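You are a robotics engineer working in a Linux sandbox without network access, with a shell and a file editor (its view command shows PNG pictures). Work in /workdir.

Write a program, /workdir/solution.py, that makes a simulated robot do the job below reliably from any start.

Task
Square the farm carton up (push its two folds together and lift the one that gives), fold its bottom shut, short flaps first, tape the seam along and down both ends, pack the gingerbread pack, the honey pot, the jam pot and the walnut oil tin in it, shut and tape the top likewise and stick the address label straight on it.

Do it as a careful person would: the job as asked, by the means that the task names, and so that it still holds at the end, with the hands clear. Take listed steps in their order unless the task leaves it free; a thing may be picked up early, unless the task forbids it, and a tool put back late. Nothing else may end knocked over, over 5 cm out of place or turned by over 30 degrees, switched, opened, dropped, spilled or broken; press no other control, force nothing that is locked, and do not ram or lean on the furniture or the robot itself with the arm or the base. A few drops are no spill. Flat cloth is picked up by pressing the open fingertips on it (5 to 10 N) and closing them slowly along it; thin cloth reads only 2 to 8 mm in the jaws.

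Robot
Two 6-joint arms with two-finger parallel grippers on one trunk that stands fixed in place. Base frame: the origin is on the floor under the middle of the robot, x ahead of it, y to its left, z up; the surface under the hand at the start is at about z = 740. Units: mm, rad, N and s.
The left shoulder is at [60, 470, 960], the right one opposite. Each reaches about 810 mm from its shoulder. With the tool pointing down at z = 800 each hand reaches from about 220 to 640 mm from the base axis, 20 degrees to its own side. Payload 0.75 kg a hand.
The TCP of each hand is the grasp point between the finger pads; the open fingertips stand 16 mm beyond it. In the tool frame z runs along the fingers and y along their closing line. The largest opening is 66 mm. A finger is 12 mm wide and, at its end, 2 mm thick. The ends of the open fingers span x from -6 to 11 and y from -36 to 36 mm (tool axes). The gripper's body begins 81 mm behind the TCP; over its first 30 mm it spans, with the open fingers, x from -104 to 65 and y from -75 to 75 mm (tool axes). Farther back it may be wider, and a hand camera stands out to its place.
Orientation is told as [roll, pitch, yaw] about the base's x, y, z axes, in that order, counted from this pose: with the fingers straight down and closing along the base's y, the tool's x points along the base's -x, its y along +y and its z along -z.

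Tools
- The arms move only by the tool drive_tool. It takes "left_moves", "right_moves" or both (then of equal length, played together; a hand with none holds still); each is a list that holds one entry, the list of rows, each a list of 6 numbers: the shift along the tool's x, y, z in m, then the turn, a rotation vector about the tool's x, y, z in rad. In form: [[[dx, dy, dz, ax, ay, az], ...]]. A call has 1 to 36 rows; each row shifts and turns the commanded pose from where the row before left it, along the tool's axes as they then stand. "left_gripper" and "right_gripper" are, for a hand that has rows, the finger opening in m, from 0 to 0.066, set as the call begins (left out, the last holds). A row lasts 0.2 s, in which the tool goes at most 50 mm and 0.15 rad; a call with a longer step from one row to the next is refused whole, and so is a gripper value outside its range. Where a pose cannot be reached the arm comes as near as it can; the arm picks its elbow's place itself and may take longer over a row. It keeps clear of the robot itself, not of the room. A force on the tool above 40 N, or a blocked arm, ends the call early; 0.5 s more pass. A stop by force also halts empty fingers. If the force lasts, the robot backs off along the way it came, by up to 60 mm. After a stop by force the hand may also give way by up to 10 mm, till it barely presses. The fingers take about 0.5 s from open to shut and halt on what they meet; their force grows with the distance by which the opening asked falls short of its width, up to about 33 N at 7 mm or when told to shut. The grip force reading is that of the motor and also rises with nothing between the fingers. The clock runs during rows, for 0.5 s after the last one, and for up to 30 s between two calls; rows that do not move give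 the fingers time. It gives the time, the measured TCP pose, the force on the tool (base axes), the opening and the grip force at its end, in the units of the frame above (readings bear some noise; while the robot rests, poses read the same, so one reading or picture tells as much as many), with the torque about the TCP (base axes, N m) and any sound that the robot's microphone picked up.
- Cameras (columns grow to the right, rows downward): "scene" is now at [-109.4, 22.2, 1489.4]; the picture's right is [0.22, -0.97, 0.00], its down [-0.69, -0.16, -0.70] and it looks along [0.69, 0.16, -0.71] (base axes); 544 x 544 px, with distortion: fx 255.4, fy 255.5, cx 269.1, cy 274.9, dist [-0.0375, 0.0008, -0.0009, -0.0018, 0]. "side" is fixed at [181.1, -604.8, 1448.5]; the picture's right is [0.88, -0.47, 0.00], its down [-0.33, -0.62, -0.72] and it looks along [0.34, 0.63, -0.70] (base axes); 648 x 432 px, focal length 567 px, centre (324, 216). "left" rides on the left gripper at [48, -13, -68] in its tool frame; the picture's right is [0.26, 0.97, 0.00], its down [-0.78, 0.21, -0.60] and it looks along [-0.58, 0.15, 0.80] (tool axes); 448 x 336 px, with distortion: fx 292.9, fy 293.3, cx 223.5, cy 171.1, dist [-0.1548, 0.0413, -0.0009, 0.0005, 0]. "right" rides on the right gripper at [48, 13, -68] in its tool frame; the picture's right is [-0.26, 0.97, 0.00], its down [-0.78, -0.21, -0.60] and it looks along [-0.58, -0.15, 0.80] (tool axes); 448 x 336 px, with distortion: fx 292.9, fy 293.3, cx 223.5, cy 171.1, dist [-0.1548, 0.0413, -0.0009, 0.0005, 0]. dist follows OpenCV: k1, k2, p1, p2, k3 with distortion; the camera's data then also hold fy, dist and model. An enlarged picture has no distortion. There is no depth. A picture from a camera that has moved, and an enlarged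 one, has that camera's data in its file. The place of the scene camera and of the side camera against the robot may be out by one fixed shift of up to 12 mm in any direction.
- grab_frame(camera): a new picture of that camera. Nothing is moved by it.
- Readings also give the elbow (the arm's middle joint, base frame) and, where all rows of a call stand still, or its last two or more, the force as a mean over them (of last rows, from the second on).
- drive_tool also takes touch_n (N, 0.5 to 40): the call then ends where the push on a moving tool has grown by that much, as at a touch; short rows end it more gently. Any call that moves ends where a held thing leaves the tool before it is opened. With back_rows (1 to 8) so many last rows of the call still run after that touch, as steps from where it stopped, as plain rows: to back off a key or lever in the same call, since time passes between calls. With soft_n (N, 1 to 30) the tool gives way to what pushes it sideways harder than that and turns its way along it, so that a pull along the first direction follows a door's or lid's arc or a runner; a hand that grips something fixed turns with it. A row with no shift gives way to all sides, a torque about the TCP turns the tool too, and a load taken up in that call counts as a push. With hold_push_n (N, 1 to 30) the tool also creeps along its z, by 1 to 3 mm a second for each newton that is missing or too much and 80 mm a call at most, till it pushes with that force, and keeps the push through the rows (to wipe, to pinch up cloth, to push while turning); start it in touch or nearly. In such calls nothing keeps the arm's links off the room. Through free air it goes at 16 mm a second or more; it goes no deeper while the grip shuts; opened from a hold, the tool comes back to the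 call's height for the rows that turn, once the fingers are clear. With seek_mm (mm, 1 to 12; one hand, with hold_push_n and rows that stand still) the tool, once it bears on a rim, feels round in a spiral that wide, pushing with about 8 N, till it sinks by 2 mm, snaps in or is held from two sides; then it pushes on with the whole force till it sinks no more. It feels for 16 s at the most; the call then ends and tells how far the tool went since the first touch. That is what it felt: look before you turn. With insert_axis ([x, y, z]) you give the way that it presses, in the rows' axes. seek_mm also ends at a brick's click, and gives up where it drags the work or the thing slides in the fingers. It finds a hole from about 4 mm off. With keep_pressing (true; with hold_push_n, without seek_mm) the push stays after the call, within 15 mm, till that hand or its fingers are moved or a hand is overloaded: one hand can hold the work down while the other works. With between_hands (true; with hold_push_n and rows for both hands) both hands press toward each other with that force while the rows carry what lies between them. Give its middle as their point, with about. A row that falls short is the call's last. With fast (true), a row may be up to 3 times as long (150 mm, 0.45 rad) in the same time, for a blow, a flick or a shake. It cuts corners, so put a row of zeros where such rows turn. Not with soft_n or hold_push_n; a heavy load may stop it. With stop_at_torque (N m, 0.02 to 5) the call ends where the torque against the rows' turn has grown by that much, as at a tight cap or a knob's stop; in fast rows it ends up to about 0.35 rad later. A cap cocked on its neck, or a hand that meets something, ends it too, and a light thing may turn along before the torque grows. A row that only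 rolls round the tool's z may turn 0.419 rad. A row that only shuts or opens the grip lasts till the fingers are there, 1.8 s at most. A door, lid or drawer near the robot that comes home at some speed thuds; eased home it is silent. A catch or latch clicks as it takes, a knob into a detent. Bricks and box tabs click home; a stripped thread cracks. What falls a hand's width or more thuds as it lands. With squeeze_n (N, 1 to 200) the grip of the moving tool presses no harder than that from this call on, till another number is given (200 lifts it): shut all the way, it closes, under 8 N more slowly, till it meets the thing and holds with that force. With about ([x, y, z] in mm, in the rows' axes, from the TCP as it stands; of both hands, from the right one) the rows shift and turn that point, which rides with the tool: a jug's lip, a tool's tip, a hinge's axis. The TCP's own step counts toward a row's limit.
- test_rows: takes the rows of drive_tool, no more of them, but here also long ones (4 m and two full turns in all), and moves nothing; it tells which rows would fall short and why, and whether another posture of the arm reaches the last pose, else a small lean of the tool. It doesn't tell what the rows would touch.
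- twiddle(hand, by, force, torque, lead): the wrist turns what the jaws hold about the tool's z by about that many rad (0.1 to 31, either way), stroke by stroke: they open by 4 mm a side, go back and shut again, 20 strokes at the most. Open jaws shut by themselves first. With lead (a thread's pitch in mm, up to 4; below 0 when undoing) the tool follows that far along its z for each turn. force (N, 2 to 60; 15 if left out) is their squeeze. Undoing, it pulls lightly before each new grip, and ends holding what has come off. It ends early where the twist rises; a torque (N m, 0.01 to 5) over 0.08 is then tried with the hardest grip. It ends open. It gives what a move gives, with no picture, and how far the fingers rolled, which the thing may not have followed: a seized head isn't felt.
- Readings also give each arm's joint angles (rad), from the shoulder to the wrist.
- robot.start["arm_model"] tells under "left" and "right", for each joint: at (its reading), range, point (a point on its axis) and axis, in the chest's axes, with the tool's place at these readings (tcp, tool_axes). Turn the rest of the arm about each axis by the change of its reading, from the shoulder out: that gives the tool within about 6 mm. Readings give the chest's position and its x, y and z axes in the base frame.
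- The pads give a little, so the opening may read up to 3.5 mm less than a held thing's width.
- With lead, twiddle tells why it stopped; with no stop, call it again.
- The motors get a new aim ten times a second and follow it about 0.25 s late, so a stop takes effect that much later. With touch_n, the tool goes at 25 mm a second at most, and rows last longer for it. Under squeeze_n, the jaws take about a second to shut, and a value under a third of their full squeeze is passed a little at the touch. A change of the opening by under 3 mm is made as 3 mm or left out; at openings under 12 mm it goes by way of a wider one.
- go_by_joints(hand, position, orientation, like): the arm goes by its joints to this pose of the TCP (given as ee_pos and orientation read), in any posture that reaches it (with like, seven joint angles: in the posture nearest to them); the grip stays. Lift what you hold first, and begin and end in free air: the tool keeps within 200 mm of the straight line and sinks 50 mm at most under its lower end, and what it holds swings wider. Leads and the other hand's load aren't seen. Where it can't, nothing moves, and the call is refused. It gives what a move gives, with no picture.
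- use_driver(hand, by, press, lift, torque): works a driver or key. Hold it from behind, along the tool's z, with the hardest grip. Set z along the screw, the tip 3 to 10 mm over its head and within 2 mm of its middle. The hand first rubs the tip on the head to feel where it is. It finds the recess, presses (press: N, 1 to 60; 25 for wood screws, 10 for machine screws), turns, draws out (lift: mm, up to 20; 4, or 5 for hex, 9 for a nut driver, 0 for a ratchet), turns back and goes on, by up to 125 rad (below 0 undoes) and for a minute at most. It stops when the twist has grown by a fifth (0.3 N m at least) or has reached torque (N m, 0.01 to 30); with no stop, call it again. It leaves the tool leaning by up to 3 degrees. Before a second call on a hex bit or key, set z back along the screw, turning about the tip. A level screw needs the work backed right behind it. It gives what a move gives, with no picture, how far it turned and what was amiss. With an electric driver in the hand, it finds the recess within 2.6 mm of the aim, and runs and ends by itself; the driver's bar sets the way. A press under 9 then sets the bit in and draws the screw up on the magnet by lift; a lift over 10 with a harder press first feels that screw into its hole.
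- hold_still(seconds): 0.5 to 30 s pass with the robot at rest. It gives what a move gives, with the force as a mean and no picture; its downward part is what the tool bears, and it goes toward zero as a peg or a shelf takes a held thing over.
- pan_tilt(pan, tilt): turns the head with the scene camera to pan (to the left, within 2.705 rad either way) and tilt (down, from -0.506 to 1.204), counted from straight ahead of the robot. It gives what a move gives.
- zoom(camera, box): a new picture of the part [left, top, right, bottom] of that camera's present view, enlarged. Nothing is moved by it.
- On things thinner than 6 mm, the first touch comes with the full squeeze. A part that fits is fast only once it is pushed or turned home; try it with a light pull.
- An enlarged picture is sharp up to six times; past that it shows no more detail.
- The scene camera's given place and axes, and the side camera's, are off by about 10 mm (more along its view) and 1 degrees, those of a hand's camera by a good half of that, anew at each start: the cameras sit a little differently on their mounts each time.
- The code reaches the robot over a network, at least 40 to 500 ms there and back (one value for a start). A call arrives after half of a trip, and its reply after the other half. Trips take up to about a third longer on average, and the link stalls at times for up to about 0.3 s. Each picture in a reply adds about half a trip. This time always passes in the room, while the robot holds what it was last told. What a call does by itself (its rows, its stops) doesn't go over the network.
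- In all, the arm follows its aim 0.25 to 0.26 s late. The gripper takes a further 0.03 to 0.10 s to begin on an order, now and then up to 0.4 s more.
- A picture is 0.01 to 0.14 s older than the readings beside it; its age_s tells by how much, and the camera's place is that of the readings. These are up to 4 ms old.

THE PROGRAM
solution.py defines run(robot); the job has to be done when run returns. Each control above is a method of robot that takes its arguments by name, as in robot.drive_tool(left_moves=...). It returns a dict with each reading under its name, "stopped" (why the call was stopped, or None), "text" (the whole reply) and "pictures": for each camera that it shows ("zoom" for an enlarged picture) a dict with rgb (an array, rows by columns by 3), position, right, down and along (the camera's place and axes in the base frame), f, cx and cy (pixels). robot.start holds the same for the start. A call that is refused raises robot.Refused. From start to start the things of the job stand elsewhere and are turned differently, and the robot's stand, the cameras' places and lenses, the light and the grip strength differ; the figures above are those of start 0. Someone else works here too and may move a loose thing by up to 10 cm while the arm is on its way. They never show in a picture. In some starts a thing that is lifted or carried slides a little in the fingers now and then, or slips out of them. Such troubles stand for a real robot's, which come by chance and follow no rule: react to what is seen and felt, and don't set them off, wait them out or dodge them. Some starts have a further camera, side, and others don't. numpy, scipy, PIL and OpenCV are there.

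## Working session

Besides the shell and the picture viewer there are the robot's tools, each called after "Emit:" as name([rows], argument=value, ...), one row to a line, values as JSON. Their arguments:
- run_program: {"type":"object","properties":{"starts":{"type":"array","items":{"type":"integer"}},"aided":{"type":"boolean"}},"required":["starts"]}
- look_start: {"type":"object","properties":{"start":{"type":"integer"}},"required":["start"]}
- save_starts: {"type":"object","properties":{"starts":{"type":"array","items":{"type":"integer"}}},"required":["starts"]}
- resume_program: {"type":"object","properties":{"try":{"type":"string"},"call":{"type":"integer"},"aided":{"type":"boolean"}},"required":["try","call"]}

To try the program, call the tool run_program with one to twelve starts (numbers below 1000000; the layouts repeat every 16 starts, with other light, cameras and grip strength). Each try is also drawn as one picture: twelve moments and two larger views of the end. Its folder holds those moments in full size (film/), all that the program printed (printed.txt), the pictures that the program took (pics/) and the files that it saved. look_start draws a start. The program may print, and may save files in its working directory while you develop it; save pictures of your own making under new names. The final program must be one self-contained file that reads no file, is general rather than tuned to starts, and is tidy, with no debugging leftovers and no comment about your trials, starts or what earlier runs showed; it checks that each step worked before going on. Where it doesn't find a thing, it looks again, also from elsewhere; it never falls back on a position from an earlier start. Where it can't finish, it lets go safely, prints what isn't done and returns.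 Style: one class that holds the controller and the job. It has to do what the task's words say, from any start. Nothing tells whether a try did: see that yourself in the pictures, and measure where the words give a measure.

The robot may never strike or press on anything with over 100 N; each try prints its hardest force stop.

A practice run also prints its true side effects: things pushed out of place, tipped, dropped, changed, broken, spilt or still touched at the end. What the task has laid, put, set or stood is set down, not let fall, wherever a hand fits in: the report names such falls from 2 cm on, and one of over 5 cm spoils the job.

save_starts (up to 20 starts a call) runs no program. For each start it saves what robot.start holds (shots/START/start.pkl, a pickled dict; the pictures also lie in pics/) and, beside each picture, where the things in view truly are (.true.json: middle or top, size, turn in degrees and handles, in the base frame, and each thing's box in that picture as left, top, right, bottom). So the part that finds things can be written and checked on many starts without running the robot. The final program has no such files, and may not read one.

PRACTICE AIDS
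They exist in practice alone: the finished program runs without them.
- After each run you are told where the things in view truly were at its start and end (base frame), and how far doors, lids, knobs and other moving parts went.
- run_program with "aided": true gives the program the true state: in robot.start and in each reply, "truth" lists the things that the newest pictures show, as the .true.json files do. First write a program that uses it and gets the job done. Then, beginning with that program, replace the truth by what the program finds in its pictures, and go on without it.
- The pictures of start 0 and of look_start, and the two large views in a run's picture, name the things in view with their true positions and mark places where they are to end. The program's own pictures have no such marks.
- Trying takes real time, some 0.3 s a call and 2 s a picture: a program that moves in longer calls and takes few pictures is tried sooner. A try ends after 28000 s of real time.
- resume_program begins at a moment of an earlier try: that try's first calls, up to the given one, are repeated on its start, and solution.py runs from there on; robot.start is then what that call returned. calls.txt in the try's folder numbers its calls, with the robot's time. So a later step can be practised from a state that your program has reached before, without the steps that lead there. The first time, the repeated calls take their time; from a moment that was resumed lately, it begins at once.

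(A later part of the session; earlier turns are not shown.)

```bash
cd /workdir && cat sol/p_square.py sol/r_tape.py
```

```text
    # ---------------------------------------------------------------- squaring up

    def fold_pose(self, flat, side, y, z, lean):
        """Shut fingers with their tips at (y, z) across the lying carton, leaning outward."""
        return flat @ shift(-10, y, z) @ turn("x", -side * lean) @ TIP

    def pry_open(self, flat, height):
        """Pushes the two folds together and lifts the right one a little."""
        def left(y, z):
            return self.fold_pose(flat, 1, y, z, 35)

        def right(y, z):
            return self.fold_pose(flat, -1, y, z, 30)

        self.move(left(122, 130), right(-288, 130), grip={"left": 0, "right": 0})
        self.move(left(122, 22), right(-288, 22), step=25)
        self.move(left(122, -10), right(-288, -10), step=8, wait=1)
        z = self.pose("right")[2, 3] - right(-288, 0)[2, 3] + height
        self.move(right=[right(-288, z + 8), right(-282, z)], step=5)
        self.move(right=right(-262, z), step=5)
        self.move(right=right(-238, z), step=3, wait=2)
        self.move(right=[right(-236, z + 15), right(-232, z + 35)], step=4, wait=2)

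    def overfold(self, flat):
        """Raises the right fold till the carton is square, then folds it past square and back."""
        def right(angle, inward):
            radius = 2 * WIDE - inward
            return self.fold_pose(flat, -1, -LONG - radius * cos(angle), 3 + radius * sin(angle), 25)

        def left(angle):
            return self.fold_pose(flat, 1, 221 * cos(angle) - LONG, 6 + 221 * sin(angle), min(60, 35 + 0.8 * angle))

        self.move(right=[right(*at) for at in ((22, 15), (32, 10), (45, 6), (55, 4), (65, 2), (75, 0), (84, 0))], step=8)
        self.move(left=[left(angle) for angle in range(4, 48, 6)], step=7, wait=1)
        self.move(left=[left(angle) for angle in range(40, 9, -6)], step=7)
        self.move(left=shift(y=2, z=-38) @ self.aim["left"], right=shift(y=22) @ self.aim["right"], step=5)
        self.move(right=[shift(y=-4, z=8) @ self.aim["right"], shift(y=-30, z=60) @ self.aim["right"]], step=5)
        self.move(left=[shift(y=30, z=15) @ self.aim["left"], shift(y=70, z=200) @ self.aim["left"]], step=20)

    def flap_pinch(self, middle, y, back=0.0):
        return middle @ shift(y=y) @ turn("y", -52) @ DOWN @ shift(z=-back)

    def stand_up(self, before, middle, half, corner, spot):
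        """Pinches the two upright flaps of the lying carton, `half` from `middle`, and stands it at `spot`.

        The hands come in by way of `before`. The far lower edge lies `corner` behind and below the pinch.
        """
        self.both(lambda s: self.flap_pinch(before, s * half, 70), grip={"left": 66, "right": 66}, step=25)
        self.both(lambda s: self.flap_pinch(middle, s * half), step=14)
        self.grip(left=0, right=0)
        way = []
        for pitch in range(0, 91, 10):
            pose = blend(middle, spot, min(1, pitch / 70))
            pose[2, 3] = TABLE + corner[0] * sin(pitch) + corner[1] * cos(pitch) + (20 if pitch < 80 else 10)
            way.append(pose @ turn("y", pitch))
        self.both(lambda s: [self.flap_pinch(pose, s * half) for pose in way], step=14)
        self.both(lambda s: self.flap_pinch(spot @ shift(z=corner[0] - 3) @ turn("y", 90), s * half), step=6)
        self.grip(left=50, right=50)
        self.both(lambda s: spot @ shift(5, s * half, corner[0] + 66) @ turn("y", 10) @ DOWN, step=15)

    def stand_bottom_up(self, flat, angle, spot):
        """Stands the squared tube, whose side walls lean at `angle`, on its top flaps."""
        def between_flaps(up):
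            return flat @ shift(-113, -up * cos(angle), 3 + up * sin(angle))

        middle = between_flaps(90)
        before = shift(*(between_flaps(125)[:2, 3] - middle[:2, 3])) @ middle
        self.both(lambda s: shift(z=140) @ self.flap_pinch(before, s * LONG, 70))
        self.stand_up(before, middle, LONG, (249, 92), spot @ shift(10))

    # ---------------------------------------------------------------- the bottom

    def short_flap_tip(self, rim, side, x, pitch, y, z, lean):
        """Shut fingers at a short flap; `rim` lies in the middle of the opening, the seam along its y."""
        return rim @ shift(x, side * y, z) @ turn("y", pitch) @ turn("x", -side * lean) @ TIP

    def crease_short_flap(self, rim, hand):
        """Folds one short flap in while the other hand holds the near long flap.

        The open tube shears at a light push, so the push acts close to the held wall. The long
        flap is held leaning outward, or the short one would catch on its edge.
        """
        side, holder = SIDE[hand], OTHER[hand]

        def hold(z):
            return rim @ shift(-WIDE - 2, -side * 62) @ turn("y", -9) @ shift(z=z) @ turn("z", -side * 90) @ DOWN

        def tips(*path):
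            return [self.short_flap_tip(rim, side, -61 + max(0, -at[1]), 17, *at) for at in path]

        self.move(**{holder: hold(135), hand: tips((150, 125, 40))}, grip={holder: 50, hand: 0})
        self.move(**{holder: hold(58), hand: tips((140, 68, 40))}, step=15)
        self.grip(**{holder: 0})
        self.move(**{hand: tips((114, 68, 40), (90, 66, 38), (70, 55, 35), (56, 40, 32), (47, 23, 28), (44, 2, 26),
                                (46, -14, 24), (50, -26, 22))}, step=9, wait=1)
        self.move(**{hand: tips((46, 10, 26), (60, 58, 30), (130, 125, 30))}, step=14)
        self.grip(**{holder: 50})
        self.move(**{holder: hold(135)}, step=20)

    def lock_short_flaps(self, rim, far):
        """Folds both short flaps past level, and the far long flap, now at `far`, over them.

        A long flap jams on short flaps that have sprung back, so the right hand keeps both down
        with its open fingers meanwhile. Afterwards the long flap keeps them down by itself.
        """
        def left(y, z):
            return self.short_flap_tip(rim, 1, 10, -8, y, z, 40)

        def right(y, z, lean, opening=44, x=10):
            """The outer fingertip is at (y, z)."""
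            return self.short_flap_tip(rim, -1, x, -8, y, z, lean) @ shift(y=opening / 2 + 2)

        def corner(angle, back=0.0):
            return (rim @ shift(WIDE + 1, 0, 3) @ turn("y", -angle) @ shift(0, LONG - 6, 60)
                    @ turn("x", -72) @ turn("z", 90) @ DOWN @ shift(z=-back))

        self.move(left(130, 125), right(120, 125, 30), grip={"left": 0, "right": 44})
        self.move([left(90, 62), left(70, 28), left(64, 0), left(66, -17)],
                  [right(85, 62, 24), right(62, 30, 18), right(54, 0, 12), right(52, -32, 0)], step=9)
        self.move(right=right(30, -32, 0, x=-4), step=8)
        self.move(right=right(35, -32, 0, 66, -4), grip={"right": 66}, wait=2)
        self.move(left=[left(75, 10), left(170, 110)], step=15)
        self.move(left=corner(far, 70), grip={"left": 56})
        self.move(left=corner(far), step=14)
        self.grip(left=0)
        self.move(left=[corner(angle) for angle in np.linspace(far, 48, 12)], step=9)
        self.move(right=right(2, -28, 0, 0, -10), grip={"right": 0}, wait=1)
        self.move(right=[right(2, 20, 8, 0, -12), right(15, 95, 25, 0, -8), right(160, 130, 25, 0)], step=14)
        self.move(left=[corner(angle) for angle in range(54, 83, 7)], step=9, wait=2)
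        self.move(left=[corner(angle) for angle in range(73, 44, -7)], step=12)
        self.grip(left=30)
        self.move(left=corner(45, 70), step=14)

    def turn_by_flap(self, box, spot):
        """Carries the standing carton by its near long flap, so that the seam runs away from the robot."""
        def hold(pose, z):
            return pose @ shift(0, -WIDE - 2, z) @ DOWN

        self.move(left=place(300, 260, 1100) @ DOWN, right=hold(box, 320), grip={"right": 50})
        self.move(right=hold(box, 243), step=15)
        self.grip(right=0)
        self.move(right=[hold(blend(box, spot, k / 10), 262) for k in range(11)] + [hold(spot, 243)], step=14)

    def flap_pose(self, top, side, x, angle, radius, gap=0.0, lean=38.0, pitch=0.0):
        """Shut fingers outside a long flap that is folded in by `angle`. Flatter, they would dig into the card."""
        y = WIDE - radius * sin(angle) + gap * cos(angle)
        return (top @ shift(x, side * y, radius * cos(angle) + gap * sin(angle)) @ turn("y", pitch)
                @ turn("x", -side * lean) @ TIP)

    def shut_long_flaps(self, top):
        """Shuts the left flap while the right hand still has the right one, then that one too."""
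        def tips(side, *path):
            return [self.flap_pose(top, side, -60 - 20 * side, *at, pitch=5 - 15 * side) for at in path]

        self.move(left=tips(1, (30, 110, 60)), grip={"left": 0})
        self.move(left=tips(1, (35, 58, 20)), step=20)
        self.move(left=tips(1, (50, 56, 4), (70, 54, 2), (90, 52, 0), (90, 52, -14)), step=9)
        self.grip(right=50)
        self.move(right=shift(z=75) @ self.aim["right"], step=20)
        self.move(right=tips(-1, (0, 115, 45)), grip={"right": 0})
        self.move(right=tips(-1, (0, 58, 30)), step=20)
        self.move(right=tips(-1, (0, 58, 8), (20, 58, 8), (40, 58, 6), (55, 55, 4), (70, 50, 2), (90, 44, -7)), step=9)
        self.hold_seam(top)

    def seam_pose(self, top, z, opening=56, lean=0.0, pitch=28.0):
        """The left hand's outer fingertip on the left flap; upright and open, the other one is on the right flap."""
        return (top @ shift(-80, 28, z) @ turn("y", -pitch) @ turn("x", -lean) @ TIP @ shift(y=-opening / 2))

    def hold_seam(self, top):
        """The left hand rights itself and opens, so that it keeps both long flaps down; the right hand leaves."""
        self.move(left=self.seam_pose(top, -4, 0, 22, 20), step=9)
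        for opening in (19, 38, 56):
            self.move(left=self.seam_pose(top, -4, opening, 22, 20), grip={"left": opening})
        self.move(left=[self.seam_pose(top, -4), self.seam_pose(top, -8)], step=9)
        self.move(right=[shift(z=30) @ self.aim["right"], shift(y=-100, z=100) @ self.aim["right"]])

    # ---------------------------------------------------------------- the tape gun

    def take_gun(self, gun):
        """`gun` lies in the roller, its x from the handle to the roller, its y toward the roll."""
        grasp = gun @ shift(*GUN_GRASP) @ shift(z=-3) @ turn("y", -30) @ DOWN
        self.swing("right", shift(z=170) @ grasp)
        self.move(right=shift(z=60) @ grasp, grip={"right": 56})
        self.move(right=grasp, step=12)
        self.grip(right=0, wait=4)
        self.load["right"] = GUN_LOAD
        self.move(right=shift(z=50) @ grasp, step=10)
        self.move(right=shift(z=200) @ grasp, step=20)
        self.gun_grip = shift(*GUN_GRASP) @ turn("y", -41) @ DOWN

    def gun_pose(self, top, x, z, steep, y=0.0):
        """The tool pose with the roller at (x, z) over the seam and the gun raised by `steep`."""
        return top @ shift(x, y, z) @ turn("y", steep) @ turn("x", 90) @ self.gun_grip

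    def regard_roller(self, roller):
        """Turns the gun, as it is thought to lie in the hand, to where its roller is seen."""
        seen = apply(inv(self.pose("right")), roller)
        gun = inv(self.gun_grip)
        gun[:3, :3] = Rotation.align_vectors([seen], [gun[:3, 3]])[0].as_matrix() @ gun[:3, :3]
        gun[:3, 3] = seen
        self.gun_grip = inv(gun)

    def roll(self, top, *path, **options):
        return self.move(right=[self.gun_pose(top, *at) for at in path], **options)

    def lay_tape(self, top):
        """Rolls up the far wall, along the seam and down the near wall. The aim lies inside the carton."""
        self.roll(top, (138, -45, 88), step=12)
        self.roll(top, (100, -45, 89), step=5, wait=1)
        self.roll(top, (100, -2, 89), (112, 12, 86), (110, 20, 84), (101, 12, 82), (94, 1, 80), step=5)
        self.roll(top, (-15, 1, 80), step=8)
        self.move(left=self.seam_pose(top, 30), step=12)
        self.move(left=[self.flap_pose(top, 1, -75, 90, 20, 35), self.flap_pose(top, 1, -40, 90, 28, 25),
                        self.flap_pose(top, 1, -40, 90, 28, -12)], grip={"left": 0}, step=14)
        self.roll(top, (-12, 38, 78), (-5, 42, 68), step=12)
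        self.flip_wrist("right", inv(self.gun_grip)[:3, 3], self.gun_pose(top, 0, 42, 38), (1.5, -0.2, 2, 1.9, -0.5, 0.4))
        self.roll(top, (10, 25, 38), (10, -14, 38), step=6)
        self.roll(top, (-105, -14, 38), step=8)
        self.roll(top, (-122, -10, 38), (-136, -10, 38), (-126, -12, 38), (-94, -8, 38), step=5)
        self.roll(top, (-94, -42, 38), step=6, wait=1)
        self.roll(top, (-128, -36, 38), (-150, -12, 38), (-160, 60, 38), (-100, 110, 45), step=14)

    def put_gun_back(self, gun):
        grasp = gun @ shift(*GUN_GRASP) @ shift(z=-3) @ turn("y", -32) @ DOWN
        self.flip_wrist("right", (0, 0, 0), place(330, -330, 1120, 45) @ turn("y", -32) @ DOWN, (0.5, -0.5, 2, 0, 1, 0))
        self.move(right=shift(z=230) @ grasp)
        self.move(right=shift(z=45) @ grasp, step=18)
        self.move(right=shift(z=-2) @ grasp, step=5, wait=1)
        self.load["right"] = NO_LOAD
        self.grip(right=50)
        self.move(right=grasp @ shift(z=-60), step=12)
        self.move(right=shift(z=200) @ grasp)
```

```bash
cd /workdir && cat sol/s_pack.py dev/harness.py dev/env.py dev/b dev/dry.py dev/dry2.py tmp/z.py; tail -30 solution.py
```

```text
    # ---------------------------------------------------------------- turning over and packing

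    def tip_over(self, box, spot):
        """Takes the carton between the fingertips of both hands and lays it on its far end at `spot`."""
        def tips(middle, side, roll, gap=0.0):
            return middle @ turn("y", roll - 20) @ shift(y=side * (WIDE + 4 + gap)) @ turn("x", -side * 52) @ TIP

        first, last = box @ shift(-28, 0, 123), spot @ shift(-13, 0, 142)
        for hand, side in SIDE.items():
            self.swing(hand, shift(z=130) @ tips(first, side, 15, 70), (0.7, 0.3, 2.1, 1.45, 0.6, -0.5))
        self.both(lambda s: tips(first, s, 0, 25), grip={"left": 0, "right": 0}, step=22)
        self.both(lambda s: tips(first, s, 0), step=6)
        way = [(shift(z=lift) @ blend(first, last, min(1, roll / 60)), roll) for lift, roll in
               ((0, 0), (0, 0), (30, 3), (65, 20), (75, 40), (70, 60), (50, 75), (10, 75), (-6, 75))]
        self.both(lambda s: [tips(middle, s, roll) for middle, roll in way], step=14, wait=1,
                  between_hands=True, hold_push_n=10)
        self.both(lambda s: tips(last, s, 75, 35), step=8)
        self.both(lambda s: shift(z=110) @ tips(last, s, 30, 80))

    def turn_upright(self, lying, spot):
        """Takes the carton, lying on its end, by the long top flaps and stands it on its taped bottom."""
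        middle = lying @ shift(-113, 0, 114)
        for hand, side in SIDE.items():
            self.swing(hand, shift(z=100) @ self.flap_pinch(middle, side * (WIDE + 2), 70), (0.9, -0.5, 2.3, 0, 0.6, 0.9))
        self.stand_up(middle, middle, WIDE + 2, (169, 116), spot)

    def splay_long_flaps(self, box):
        """Bends both long flaps outward till they lie level. They spring back half way and leave room for a hand."""
        def inner_tip(side, angle, radius, gap=0.0):
            y, z = WIDE + radius * sin(angle) - gap * cos(angle), WALL + 3 + radius * cos(angle) + gap * sin(angle)
            return box @ shift(0, side * (y + 34), z) @ TIP

        self.both(lambda s: inner_tip(s, 0, 125, 14), grip={"left": 66, "right": 66})
        self.both(lambda s: inner_tip(s, 0, 58, 14), step=18)
        self.both(lambda s: [inner_tip(s, angle, 58) for angle in range(0, 101, 10)], step=9, wait=1)
        self.both(lambda s: [inner_tip(s, *at) for at in ((70, 60), (45, 62, 8), (20, 130))], step=16)

    def pick(self, hand, grasp, squeeze=200):
        self.swing(hand, shift(z=150) @ grasp)
        self.move(**{hand: shift(z=55) @ grasp}, grip={hand: 66})
        self.move(**{hand: grasp}, step=12)
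        self.move(**{hand: grasp}, grip={hand: 0}, wait=6, squeeze_n=squeeze)
        self.move(**{hand: [shift(z=40) @ grasp, shift(z=150) @ grasp]}, step=22)

    def set_inside(self, hand, grasp):
        """Brings what the hand holds in over the long flap on its side, sets it down and leaves the same way."""
        side, (x, y, z) = SIDE[hand], grasp[:3, 3]
        beside, above = (shift(x, across, 985) @ turn("x", -side * 14) @ shift(-x, -y, -z) @ grasp
                         for across in (side * 230, y + side * 15))
        self.move(**{hand: [shift(z=985 - self.aim[hand][2, 3]) @ self.aim[hand], beside, above]})
        self.move(**{hand: [shift(z=105) @ grasp, shift(z=14) @ grasp]}, step=16)
        self.move(**{hand: shift(z=-3) @ grasp}, step=5, wait=1)
        self.move(**{hand: grasp}, grip={hand: min(66, self.width(hand) + 12)}, wait=3, squeeze_n=200)
        clear = grasp @ shift(z=-26)
        self.move(**{hand: [clear, shift(z=70) @ clear, above, beside]}, step=20)

    def pack(self, name, good, box):
        """`good` lies on the table under the thing, its x along the longer side."""
        hand, size, squeeze, pitch, spot = GOODS[name]
        hold = shift(z=size[2] - 2) @ turn("y", pitch) @ DOWN @ shift(-2)
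        self.pick(hand, good @ hold, squeeze)
        self.set_inside(hand, box @ shift(z=FLOOR) @ spot @ hold)

    # ---------------------------------------------------------------- the top

    def shut_top(self, top):
        """Folds the short flaps in, traps both with the right hand's open fingers, and shuts the long ones."""
        rim = top @ turn("z", 90) @ shift(z=-4)

        def left(y, z):
            return self.short_flap_tip(rim, 1, 25, 0, y, z, 40) @ turn("z", 180)

        def right(y, z, opening=44):
            """The far fingertip is at (y, z)."""
            return rim @ shift(-40, opening / 2 + 2 - y, z) @ turn("y", -max(0, z) / 6) @ turn("z", 180) @ TIP

        def long_flap(side, *path):
            return [self.flap_pose(top, side, -55 - 20 * side, *at, pitch=12 - 8 * side) for at in path]

        self.swing("left", left(150, 125))
        self.swing("right", right(134, 125))
        self.move(left(140, 68), right(134, 68), grip={"left": 0, "right": 44}, step=12)
        self.move([left(*at) for at in ((114, 68), (90, 66), (70, 52), (62, 30), (62, 2), (66, -15))],
                  [right(*at) for at in ((114, 68), (90, 64), (70, 52), (58, 30), (54, 0), (50, -27))], step=9)
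        self.move(right=right(30, -29), step=8)
        self.move(right=right(35, -29, 66), grip={"right": 66}, wait=2)
        self.move(left=[left(75, 10), left(140, 110)], step=15)
        self.move(left=long_flap(1, (-45, 150, 10)))
        self.move(left=long_flap(1, (-70, 90, 0), (-72, 62, 0)), step=14)
        self.move(left=long_flap(1, *((angle, 58, 4) for angle in (-50, -30, -10, 10, 30, 45))), step=9)
        self.move(right=right(2, -24, 0), grip={"right": 0}, wait=1)
        self.move(right=shift(y=-15, z=130) @ self.aim["right"], step=16)
        self.move(left=long_flap(1, (55, 56, 4), (70, 54, 2), (90, 52, 0), (90, 52, -14)), step=9)
        self.swing("right", long_flap(-1, (-45, 150, 10))[0])
        self.move(right=long_flap(-1, (-70, 90, 0), (-72, 62, 0)), step=14)
        self.move(right=long_flap(-1, *((angle, 58, 6) for angle in (-50, -30, -10, 10, 30)),
                                  (55, 55, 4), (70, 50, 2), (90, 44, -7)), step=9)
        self.hold_seam(top)


# ===== dev harness =====
import pickle, sys, traceback
np.set_printoptions(precision=2,suppress=True,linewidth=200)
def I(v): return '('+','.join(str(int(round(x))) for x in np.ravel(v))+')'
class Dev(CartonPacker):
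    def __init__(s,robot,src=None,mark=None):
        if src:
            s.marks=pickle.load(open(f'/workdir/runs/{src}/marks.pkl','rb')); n,state=s.marks[mark]
            s.marks={k:v for k,v in s.marks.items() if v[0]<=n}
            s.errors=np.zeros(len(ERROR_SPREAD)); s.grey=np.float32([135,130,120]); s.__dict__.update(pickle.loads(state)); s.robot=robot; s.log=[]; pickle.dump(s.marks,open('marks.pkl','wb'))
        else:
            s.n=0; s.seen={}; s.truth={}; s.marks={}; s.log=[]; s.verbose=True
            super().__init__(robot); s.note(robot.start)
    def note(s,r):
        s.dry=r.get('dry')
        if s.dry: return
        t=r.get('truth')
        if t:
            t=t['things'] if isinstance(t,dict) and 'things' in t else t
            if isinstance(t,dict): t=[x for v in t.values() for x in (v['things'] if isinstance(v,dict) else v)]
            s.seen={x['name']:x for x in t}; s.truth.update(s.seen)
    def call(s,control,**k):
        n=len(s.heard); r=super().call(control,**k); s.n+=1; s.note(r)
        if r.get('stopped'): print(f'  #{s.n} STOPPED',r['stopped'][:110])
        for key in r:
            if control=='drive_tool' and not key.startswith(('left','right','stops so','chest','head','time','stopped','text','pictures','truth','dry','heard')): print(f'  #{s.n}',key[:40],str(r[key])[:110])
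        if len(s.heard)>n: print(f'  #{s.n}',s.heard[n:])
        return r
    def move(s,left=None,right=None,**k):
        show=k.pop('show',False); ok=super().move(left,right,**k)
        if not ok and 'touch_n' not in k and not getattr(s,'lenient',0):
            for h in SIDE: s.show(h)
            s.peek(); s.pic('side') if 'side' in s.robot.start.get('pictures',{}) else 0; raise SystemExit
        for h,x in (('left',left),('right',right)):
            if x is None: continue
            s.log.append((s.n,h,s.joints[h],s.heading[h],s.measured_joints(h),s.sent[h],s.load[h]))
            if show or s.verbose>1: s.show(h)
        return ok
    def show(s,h):
        p,a=s.pose(h),s.aim[h]
        print(f"#{s.n} {h[0]} p{I(p[:3,3])} e{I(p[:3,3]-a[:3,3])} r{I(np.degrees(rotation_vector(p@inv(a))))} F{I(s.reading[h+'_wrist_force'])} w{s.width(h)}")
    def mark(s,name):
        st={k:v for k,v in s.__dict__.items() if k not in('robot','marks','log')}; st['reading']={k:v for k,v in s.reading.items() if k!='pictures'}
        s.marks[name]=(s.n,pickle.dumps(st)); pickle.dump(s.marks,open('marks.pkl','wb')); pickle.dump(s.log,open('log.pkl','wb'))
        print(f"== {name} call {s.n} t{s.reading['time']:.0f}")
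    def pic(s,cam='scene'): return s.call('grab_frame',camera=cam)['pictures'][cam]
    def peek(s,tag=''):
        s.pic(); t=s.seen.get('farm carton')
        print('   ',tag,' '.join(f"{''.join(w[0] for w in k.split()[2:4])}={t['now']:.0f}" for k,t in sorted(s.seen.items()) if 'now' in t),t and (I(t['centre']),t['yaw'],t['tilt']))
    def zoomat(s,P,mag=4,cam='scene'):
        pic=s.pic(cam); H,W=pic['rgb'].shape[:2]; d=np.array(P)-pic['position']; z=d@pic['along']
        w,h=W/mag/2,H/mag/2; u=np.clip(pic['cx']+pic['f']*(d@pic['right'])/z,w,W-w); v=np.clip(pic['cy']+pic['f']*(d@pic['down'])/z,h,H-h)
        return s.call('zoom',camera=cam,box=[int(u-w),int(v-h),int(u+w),int(v+h)])['pictures']['zoom']
    def true_flat(s):
        s.pic(); t=s.truth['farm carton']; w=[v['now'] if 'back' not in k else 180-v['now'] for k,v in s.seen.items() if k.endswith('wall') and 'now' in v]
        if 'farm carton' not in s.seen or not w: print('   truth stale',list(s.seen))
        return place(*t['centre'][:2],TABLE,t['yaw']+90),(w[0] if w else 70)
    def true_box(s,near=0,at=(315,-30)):
        """standing carton: frame on the table, x along the seam"""
        s.pic()
        if s.dry: return place(*(at if near==0 else (312,-18)),TABLE,near)
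        c=[np.array(s.seen[k]['centre']) for k in ('farm carton','farm carton back wall') if k in s.seen]
        if len(c)<2: c=[np.array(s.seen[k]['centre']) for k in ('farm carton left wall','farm carton right wall') if k in s.seen]
        if len(c)<2: return place(310,-10,TABLE,near)
        c=(c[0]+c[1])/2; return place(c[0],c[1],TABLE,near+wrap(s.truth['farm carton']['yaw']-near,180))
    def true_thing(s,name):
        t=s.truth[name]; return place(*t['centre'][:2],TABLE,t['yaw'])
    def true_rim(s):
        b=s.true_box(-90); return b@turn('z',90)@shift(z=188)
    def true_gun(s):
        s.pic(); t=s.truth.get('red tape gun',{'yaw':5,'centre':[419,-513,769]})
        if s.dry: t={'yaw':5,'centre':[419,-513,769]}
        return place(*t['centre'],t['yaw'])@shift(141,-50)
    def true_roller(s,top=None,pic=True):
        if pic: s.pic()
        t=s.seen.get('red tape gun'); est=(s.pose('right')@inv(s.gun_grip))[:3,3]
        if s.dry or not t: print('    gun unseen'); return est
        c=np.array(t['centre']); h=np.array(t['handles'][0])-c
        al=np.degrees(np.arctan2(h[2],-h[0])+np.arctan2(17,93))
        p=apply(shift(*c)@turn('y',al),(141,0,-50)); p[1]=c[1]-h[1]*141/93
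        print('    roller',I(p if top is None else apply(inv(top),p)),'-est',I(p-est),'al',round(al),'side',h[1]); return p
    def true_top(s): return s.true_box(0)@shift(z=192)
    def trace(s,fn,*a,after=None,**k):
        mv=s.move; v=s.verbose; s.verbose=2
        def move(*a,**k):
            r=mv(*a,**k); (after or (lambda k:s.peek()))(k); return r
        s.move=move
        try: return fn(*a,**k)
        finally: del s.move; s.verbose=v
    def flaps(s):
        s.pic(); print('    ',' '.join(f"{''.join(w[0] for w in k.split()[2:4])}={t['now']:.0f}" for k,t in sorted(s.seen.items()) if 'now' in t and 'bottom' not in k),[(I(t['centre']),t['yaw'],t['tilt']) for k,t in s.seen.items() if k=='farm carton'])
    def slow(s,every=4,cam=None):
        """splits the drive calls and reports after each part"""
        call=s.call
        def part(control,**k):
            if control!='drive_tool': return call(control,**k)
            hs=[h for h in SIDE if h+'_moves' in k]; n=len(k[hs[0]+'_moves'][0])
            for i in range(0,n,every):
                r=call(control,**{**k,**{h+'_moves':[k[h+'_moves'][0][i:i+every]] for h in hs}})
                if n>every:
                    print('  ',s.n,*[I(s.pose(h)[:3,3])+I(s.reading[h+'_wrist_force']) for h in hs],end=''); s.flaps()
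                    if cam: s.pic(cam)
                if r['stopped']: break
            return r
        s.call=part
    def true_lying(s):
        s.pic()
        if s.dry: return place(400,-30)
        c=[np.array(s.seen[k]['centre']) for k in ('farm carton','farm carton back wall') if k in s.seen]
        if len(c)<2: print('unseen'); return place(400,-30)
        v=c[1]-c[0]; v*=np.sign(v[1]); m=(c[0]+c[1])/2; print('    lying',I(m),I(v)); return place(m[0],m[1],TABLE,np.degrees(np.arctan2(-v[0],v[1])))
    def goods(s,box=None):
        s.pic(); box=np.eye(4) if box is None else box
        print('    ',*[f"{k[:3]}{I(apply(inv(box),t['centre']))}y{t['yaw']:.0f}t{t['tilt']}" for k,t in s.seen.items() if k in GOODS])
import pickle,glob,numpy as np,cv2,sys,time,json
exec(''.join(open(f).read() for f in sorted(glob.glob('/workdir/sol/[a-y]_*.py')))); np.set_printoptions(precision=2,suppress=True,linewidth=200)
def f32(p): return dict(p,rgb=p['rgb'].astype(np.float32))
def img(p): return np.clip(p['rgb']*130,0,255).astype(np.uint8).copy()
def draw(im,p,faces,c=(0,255,255)):
    for f in project(p,faces): cv2.polylines(im,[np.round(f*16).astype(np.int32)],True,c,1,cv2.LINE_AA,4)
    return im
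def sheet(T,cols=4,w=375,name='m'):
    T=[cv2.resize(t,(w,w*t.shape[0]//t.shape[1]),interpolation=cv2.INTER_AREA) for t in T]; T+=[T[0]*0]*(-len(T)%cols)
    cv2.imwrite(f'/workdir/tmp/{name}.png',np.vstack([np.hstack(T[i:i+cols]) for i in range(0,len(T),cols)])[...,::-1])
def blank():
    c=CartonPacker.__new__(CartonPacker); c.errors=np.zeros(len(ERROR_SPREAD)); return c
def I(v): return '('+','.join(str(int(round(x))) for x in np.ravel(v))+')'
#!/bin/bash
# build solution.py = sol parts + harness + experiment from stdin (or -r: the last one), then dry-run
if [ "$2" != "-r" ]; then cat > /workdir/tmp/exp.py; fi
cat /workdir/sol/[a-y]_*.py /workdir/dev/harness.py /workdir/tmp/exp.py > /workdir/solution.py; python3 /workdir/dev/dry2.py $1
import sys, runpy, io, contextlib
sys.path.insert(0,'/workdir/dev')
from lib import *
class Fake:
    class Refused(Exception): pass
    def __init__(s,start):
        s.start=start; s.base={k:v for k,v in start.items() if k not in('pictures','truth')}
        s.q={h:np.delete(start[h+'_joint angles'],2) for h in SIDE}; s.c={h:fk(h,s.q[h])[:2] for h in SIDE}; s.n=0
    def rep(s):
        r=dict(s.base); r['stopped']=None; r['text']=''; s.n+=1
        for h in SIDE:
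            r[h+'_ee_pos']=list(s.c[h][0]); r[h+'_orientation']=list(to_rpy(s.c[h][1])); r[h+'_joint angles']=list(np.insert(s.q[h],2,0))
        return r
    def drive_tool(s,**k):
        for h in SIDE:
            bad=0;big=0
            for i,w in enumerate(k.get(h+'_moves',[[]])[0]):
                p,R=s.c[h]; p=p+R@A(w[:3])*1000; R=R@Rot.from_rotvec(w[3:]).as_matrix(); s.c[h]=(p,R)
                S=ik(h,p,R); q=min(S,key=lambda q:np.abs(q-s.q[h]).max()) if S else None
                if q is None or np.abs(q-s.q[h]).max()>1.5:
                    if not bad: print('DRY call',s.n+1,h,'row',i+1,'unreachable',I(p),'last q',s.q[h].round(2),'alts',S,file=sys.stderr)
                    bad=1
                if q is not None: big=max(big,np.abs(q-s.q[h]).max()); s.q[h]=q
            if big>0.5: print('DRY call',s.n+1,h,'joint jump',round(big,2),s.q[h].round(2),file=sys.stderr)
        return s.rep()
    def go_by_joints(s,hand,position,orientation,like=None):
        R=from_rpy(orientation); S=ik(hand,position,R); l=s.q[hand] if like is None else np.delete(like,2)
        if not S: print('DRY joints unreachable',position,file=sys.stderr)
        else: s.q[hand]=min(S,key=lambda q:np.abs(q-l).sum())
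        s.c[hand]=(A(position),R); return s.rep()
    def grab_frame(s,camera):
        r=s.rep(); r['pictures']={camera:P0[camera]}; return r
    def zoom(s,camera,box):
        r=s.rep(); r['pictures']={'zoom':P0[camera]}; return r
    def pan_tilt(s,**k): return s.rep()
    def hold_still(s,**k): return s.rep()
import json,glob
st=pickle.load(open('/workdir/shots/%s/start.pkl'%(sys.argv[1] if len(sys.argv)>1 else 8),'rb')); P0=st['pictures']
st['truth']=[x for f in glob.glob('/workdir/shots/%s/pics/*.true.json'%(sys.argv[1] if len(sys.argv)>1 else 8)) for x in (lambda t:t['things'] if isinstance(t,dict) else t)(json.load(open(f)))]
src=open('/workdir/solution.py').read(); m=re.search(r"Dev\(robot,'(\w+)',(\d+)\)",src)
f=Fake(st)
if m:
    l=[l for l in pickle.load(open(f'/workdir/runs/{m[1]}/log.pkl','rb')) if l[0]==int(m[2])][-1]
    st.update(l[1]); f=Fake(st); f.c=dict(l[2]); f.n=int(m[2])
os.chdir('/workdir/tmp')
with contextlib.redirect_stdout(io.StringIO()):
    runpy.run_path('/workdir/solution.py')['run'](f)
print('dry ok',{h:f.q[h].round(2) for h in SIDE})
import sys,re,pickle,os,io,contextlib,runpy,glob,json,traceback
import numpy as np
src=open('/workdir/solution.py').read(); G=runpy.run_path('/workdir/solution.py')
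st=pickle.load(open('/workdir/shots/%s/start.pkl'%(sys.argv[1] if len(sys.argv)>1 else 12),'rb'))
st['truth']=[x for f in glob.glob('/workdir/shots/%s/pics/*.true.json'%(sys.argv[1] if len(sys.argv)>1 else 12)) for x in json.load(open(f))['things']]
class Fake:
    start=st
    class Refused(Exception): pass
    def __getattr__(s,name):
        def f(**k):
            r={'stopped':None,'text':'','dry':1}
            if 'camera' in k: r['pictures']={k['camera']:st['pictures'][k['camera']],'zoom':st['pictures'][k['camera']]}
            return r
        return f
os.chdir('/workdir/tmp'); out=io.StringIO()
try:
    with contextlib.redirect_stdout(out): G['run'](Fake())
    print('dry ok')
except Exception as e:
    tb=traceback.extract_tb(e.__traceback__); print('DRY FAIL',repr(e),[f'{t.name}:{t.line[:70]}' for t in tb[1:4]])
if len(sys.argv)>2: print(out.getvalue())
m=re.search(r"Dev\(robot,'(\w+)','(\w+)'\)",src)
if m: print('resume',m[1],pickle.load(open(f'/workdir/runs/{m[1]}/marks.pkl','rb'))[m[2]][0])
import glob,sys
from PIL import Image
# z.py n cols [width]: sheet of the last n zoom pictures of the last run
D=sorted(glob.glob('/workdir/runs/*'))[-1] if len(sys.argv)<5 else sorted(glob.glob('/workdir/runs/'+sys.argv[4]+'*'))[-1]
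n,c=int(sys.argv[1]),int(sys.argv[2]); w=int(sys.argv[3]) if len(sys.argv)>3 else 1400//c
fs=sorted(glob.glob(D+'/pics/*zoom*.png'),key=lambda f:int(f.split('/')[-1].split('_')[0]))[-n:]
im=Image.new('RGB',(w*c,w*-(-len(fs)//c)))
for i,f in enumerate(fs):
    a=Image.open(f); m=min(a.size); a=a.crop(((a.width-m)//2,(a.height-m)//2,(a.width+m)//2,(a.height+m)//2)); im.paste(a.resize((w,w),Image.LANCZOS),(i%c*w,i//c*w))
im.save('/workdir/tmp/m.png'); print(D,len(fs))
        s.pic(); print('    ',' '.join(f"{''.join(w[0] for w in k.split()[2:4])}={t['now']:.0f}" for k,t in sorted(s.seen.items()) if 'now' in t and 'bottom' not in k),[(I(t['centre']),t['yaw'],t['tilt']) for k,t in s.seen.items() if k=='farm carton'])
    def slow(s,every=4,cam=None):
        """splits the drive calls and reports after each part"""
        call=s.call
        def part(control,**k):
            if control!='drive_tool': return call(control,**k)
            hs=[h for h in SIDE if h+'_moves' in k]; n=len(k[hs[0]+'_moves'][0])
            for i in range(0,n,every):
                r=call(control,**{**k,**{h+'_moves':[k[h+'_moves'][0][i:i+every]] for h in hs}})
                if n>every:
                    print('  ',s.n,*[I(s.pose(h)[:3,3])+I(s.reading[h+'_wrist_force']) for h in hs],end=''); s.flaps()
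                    if cam: s.pic(cam)
                if r['stopped']: break
            return r
        s.call=part
    def true_lying(s):
        s.pic()
        if s.dry: return place(400,-30)
        c=[np.array(s.seen[k]['centre']) for k in ('farm carton','farm carton back wall') if k in s.seen]
        if len(c)<2: print('unseen'); return place(400,-30)
        v=c[1]-c[0]; v*=np.sign(v[1]); m=(c[0]+c[1])/2; print('    lying',I(m),I(v)); return place(m[0],m[1],TABLE,np.degrees(np.arctan2(-v[0],v[1])))
    def goods(s,box=None):
        s.pic(); box=np.eye(4) if box is None else box
        print('    ',*[f"{k[:3]}{I(apply(inv(box),t['centre']))}y{t['yaw']:.0f}t{t['tilt']}" for k,t in s.seen.items() if k in GOODS])
def run(robot):
    d=Dev(robot); d.aim_head(); d.calibrate()
    print(I(d.errors))
    P=[d.look((430,0,TABLE),600)]+[d.look((420,y,TABLE),250) for y in (-400,-50,280)]
    pickle.dump((d.errors,d.grey,[dict(p,rgb=p['rgb'].astype(np.float16)) for p in P],d.truth),open('over.pkl','wb'))
    d.mark('cal')
```

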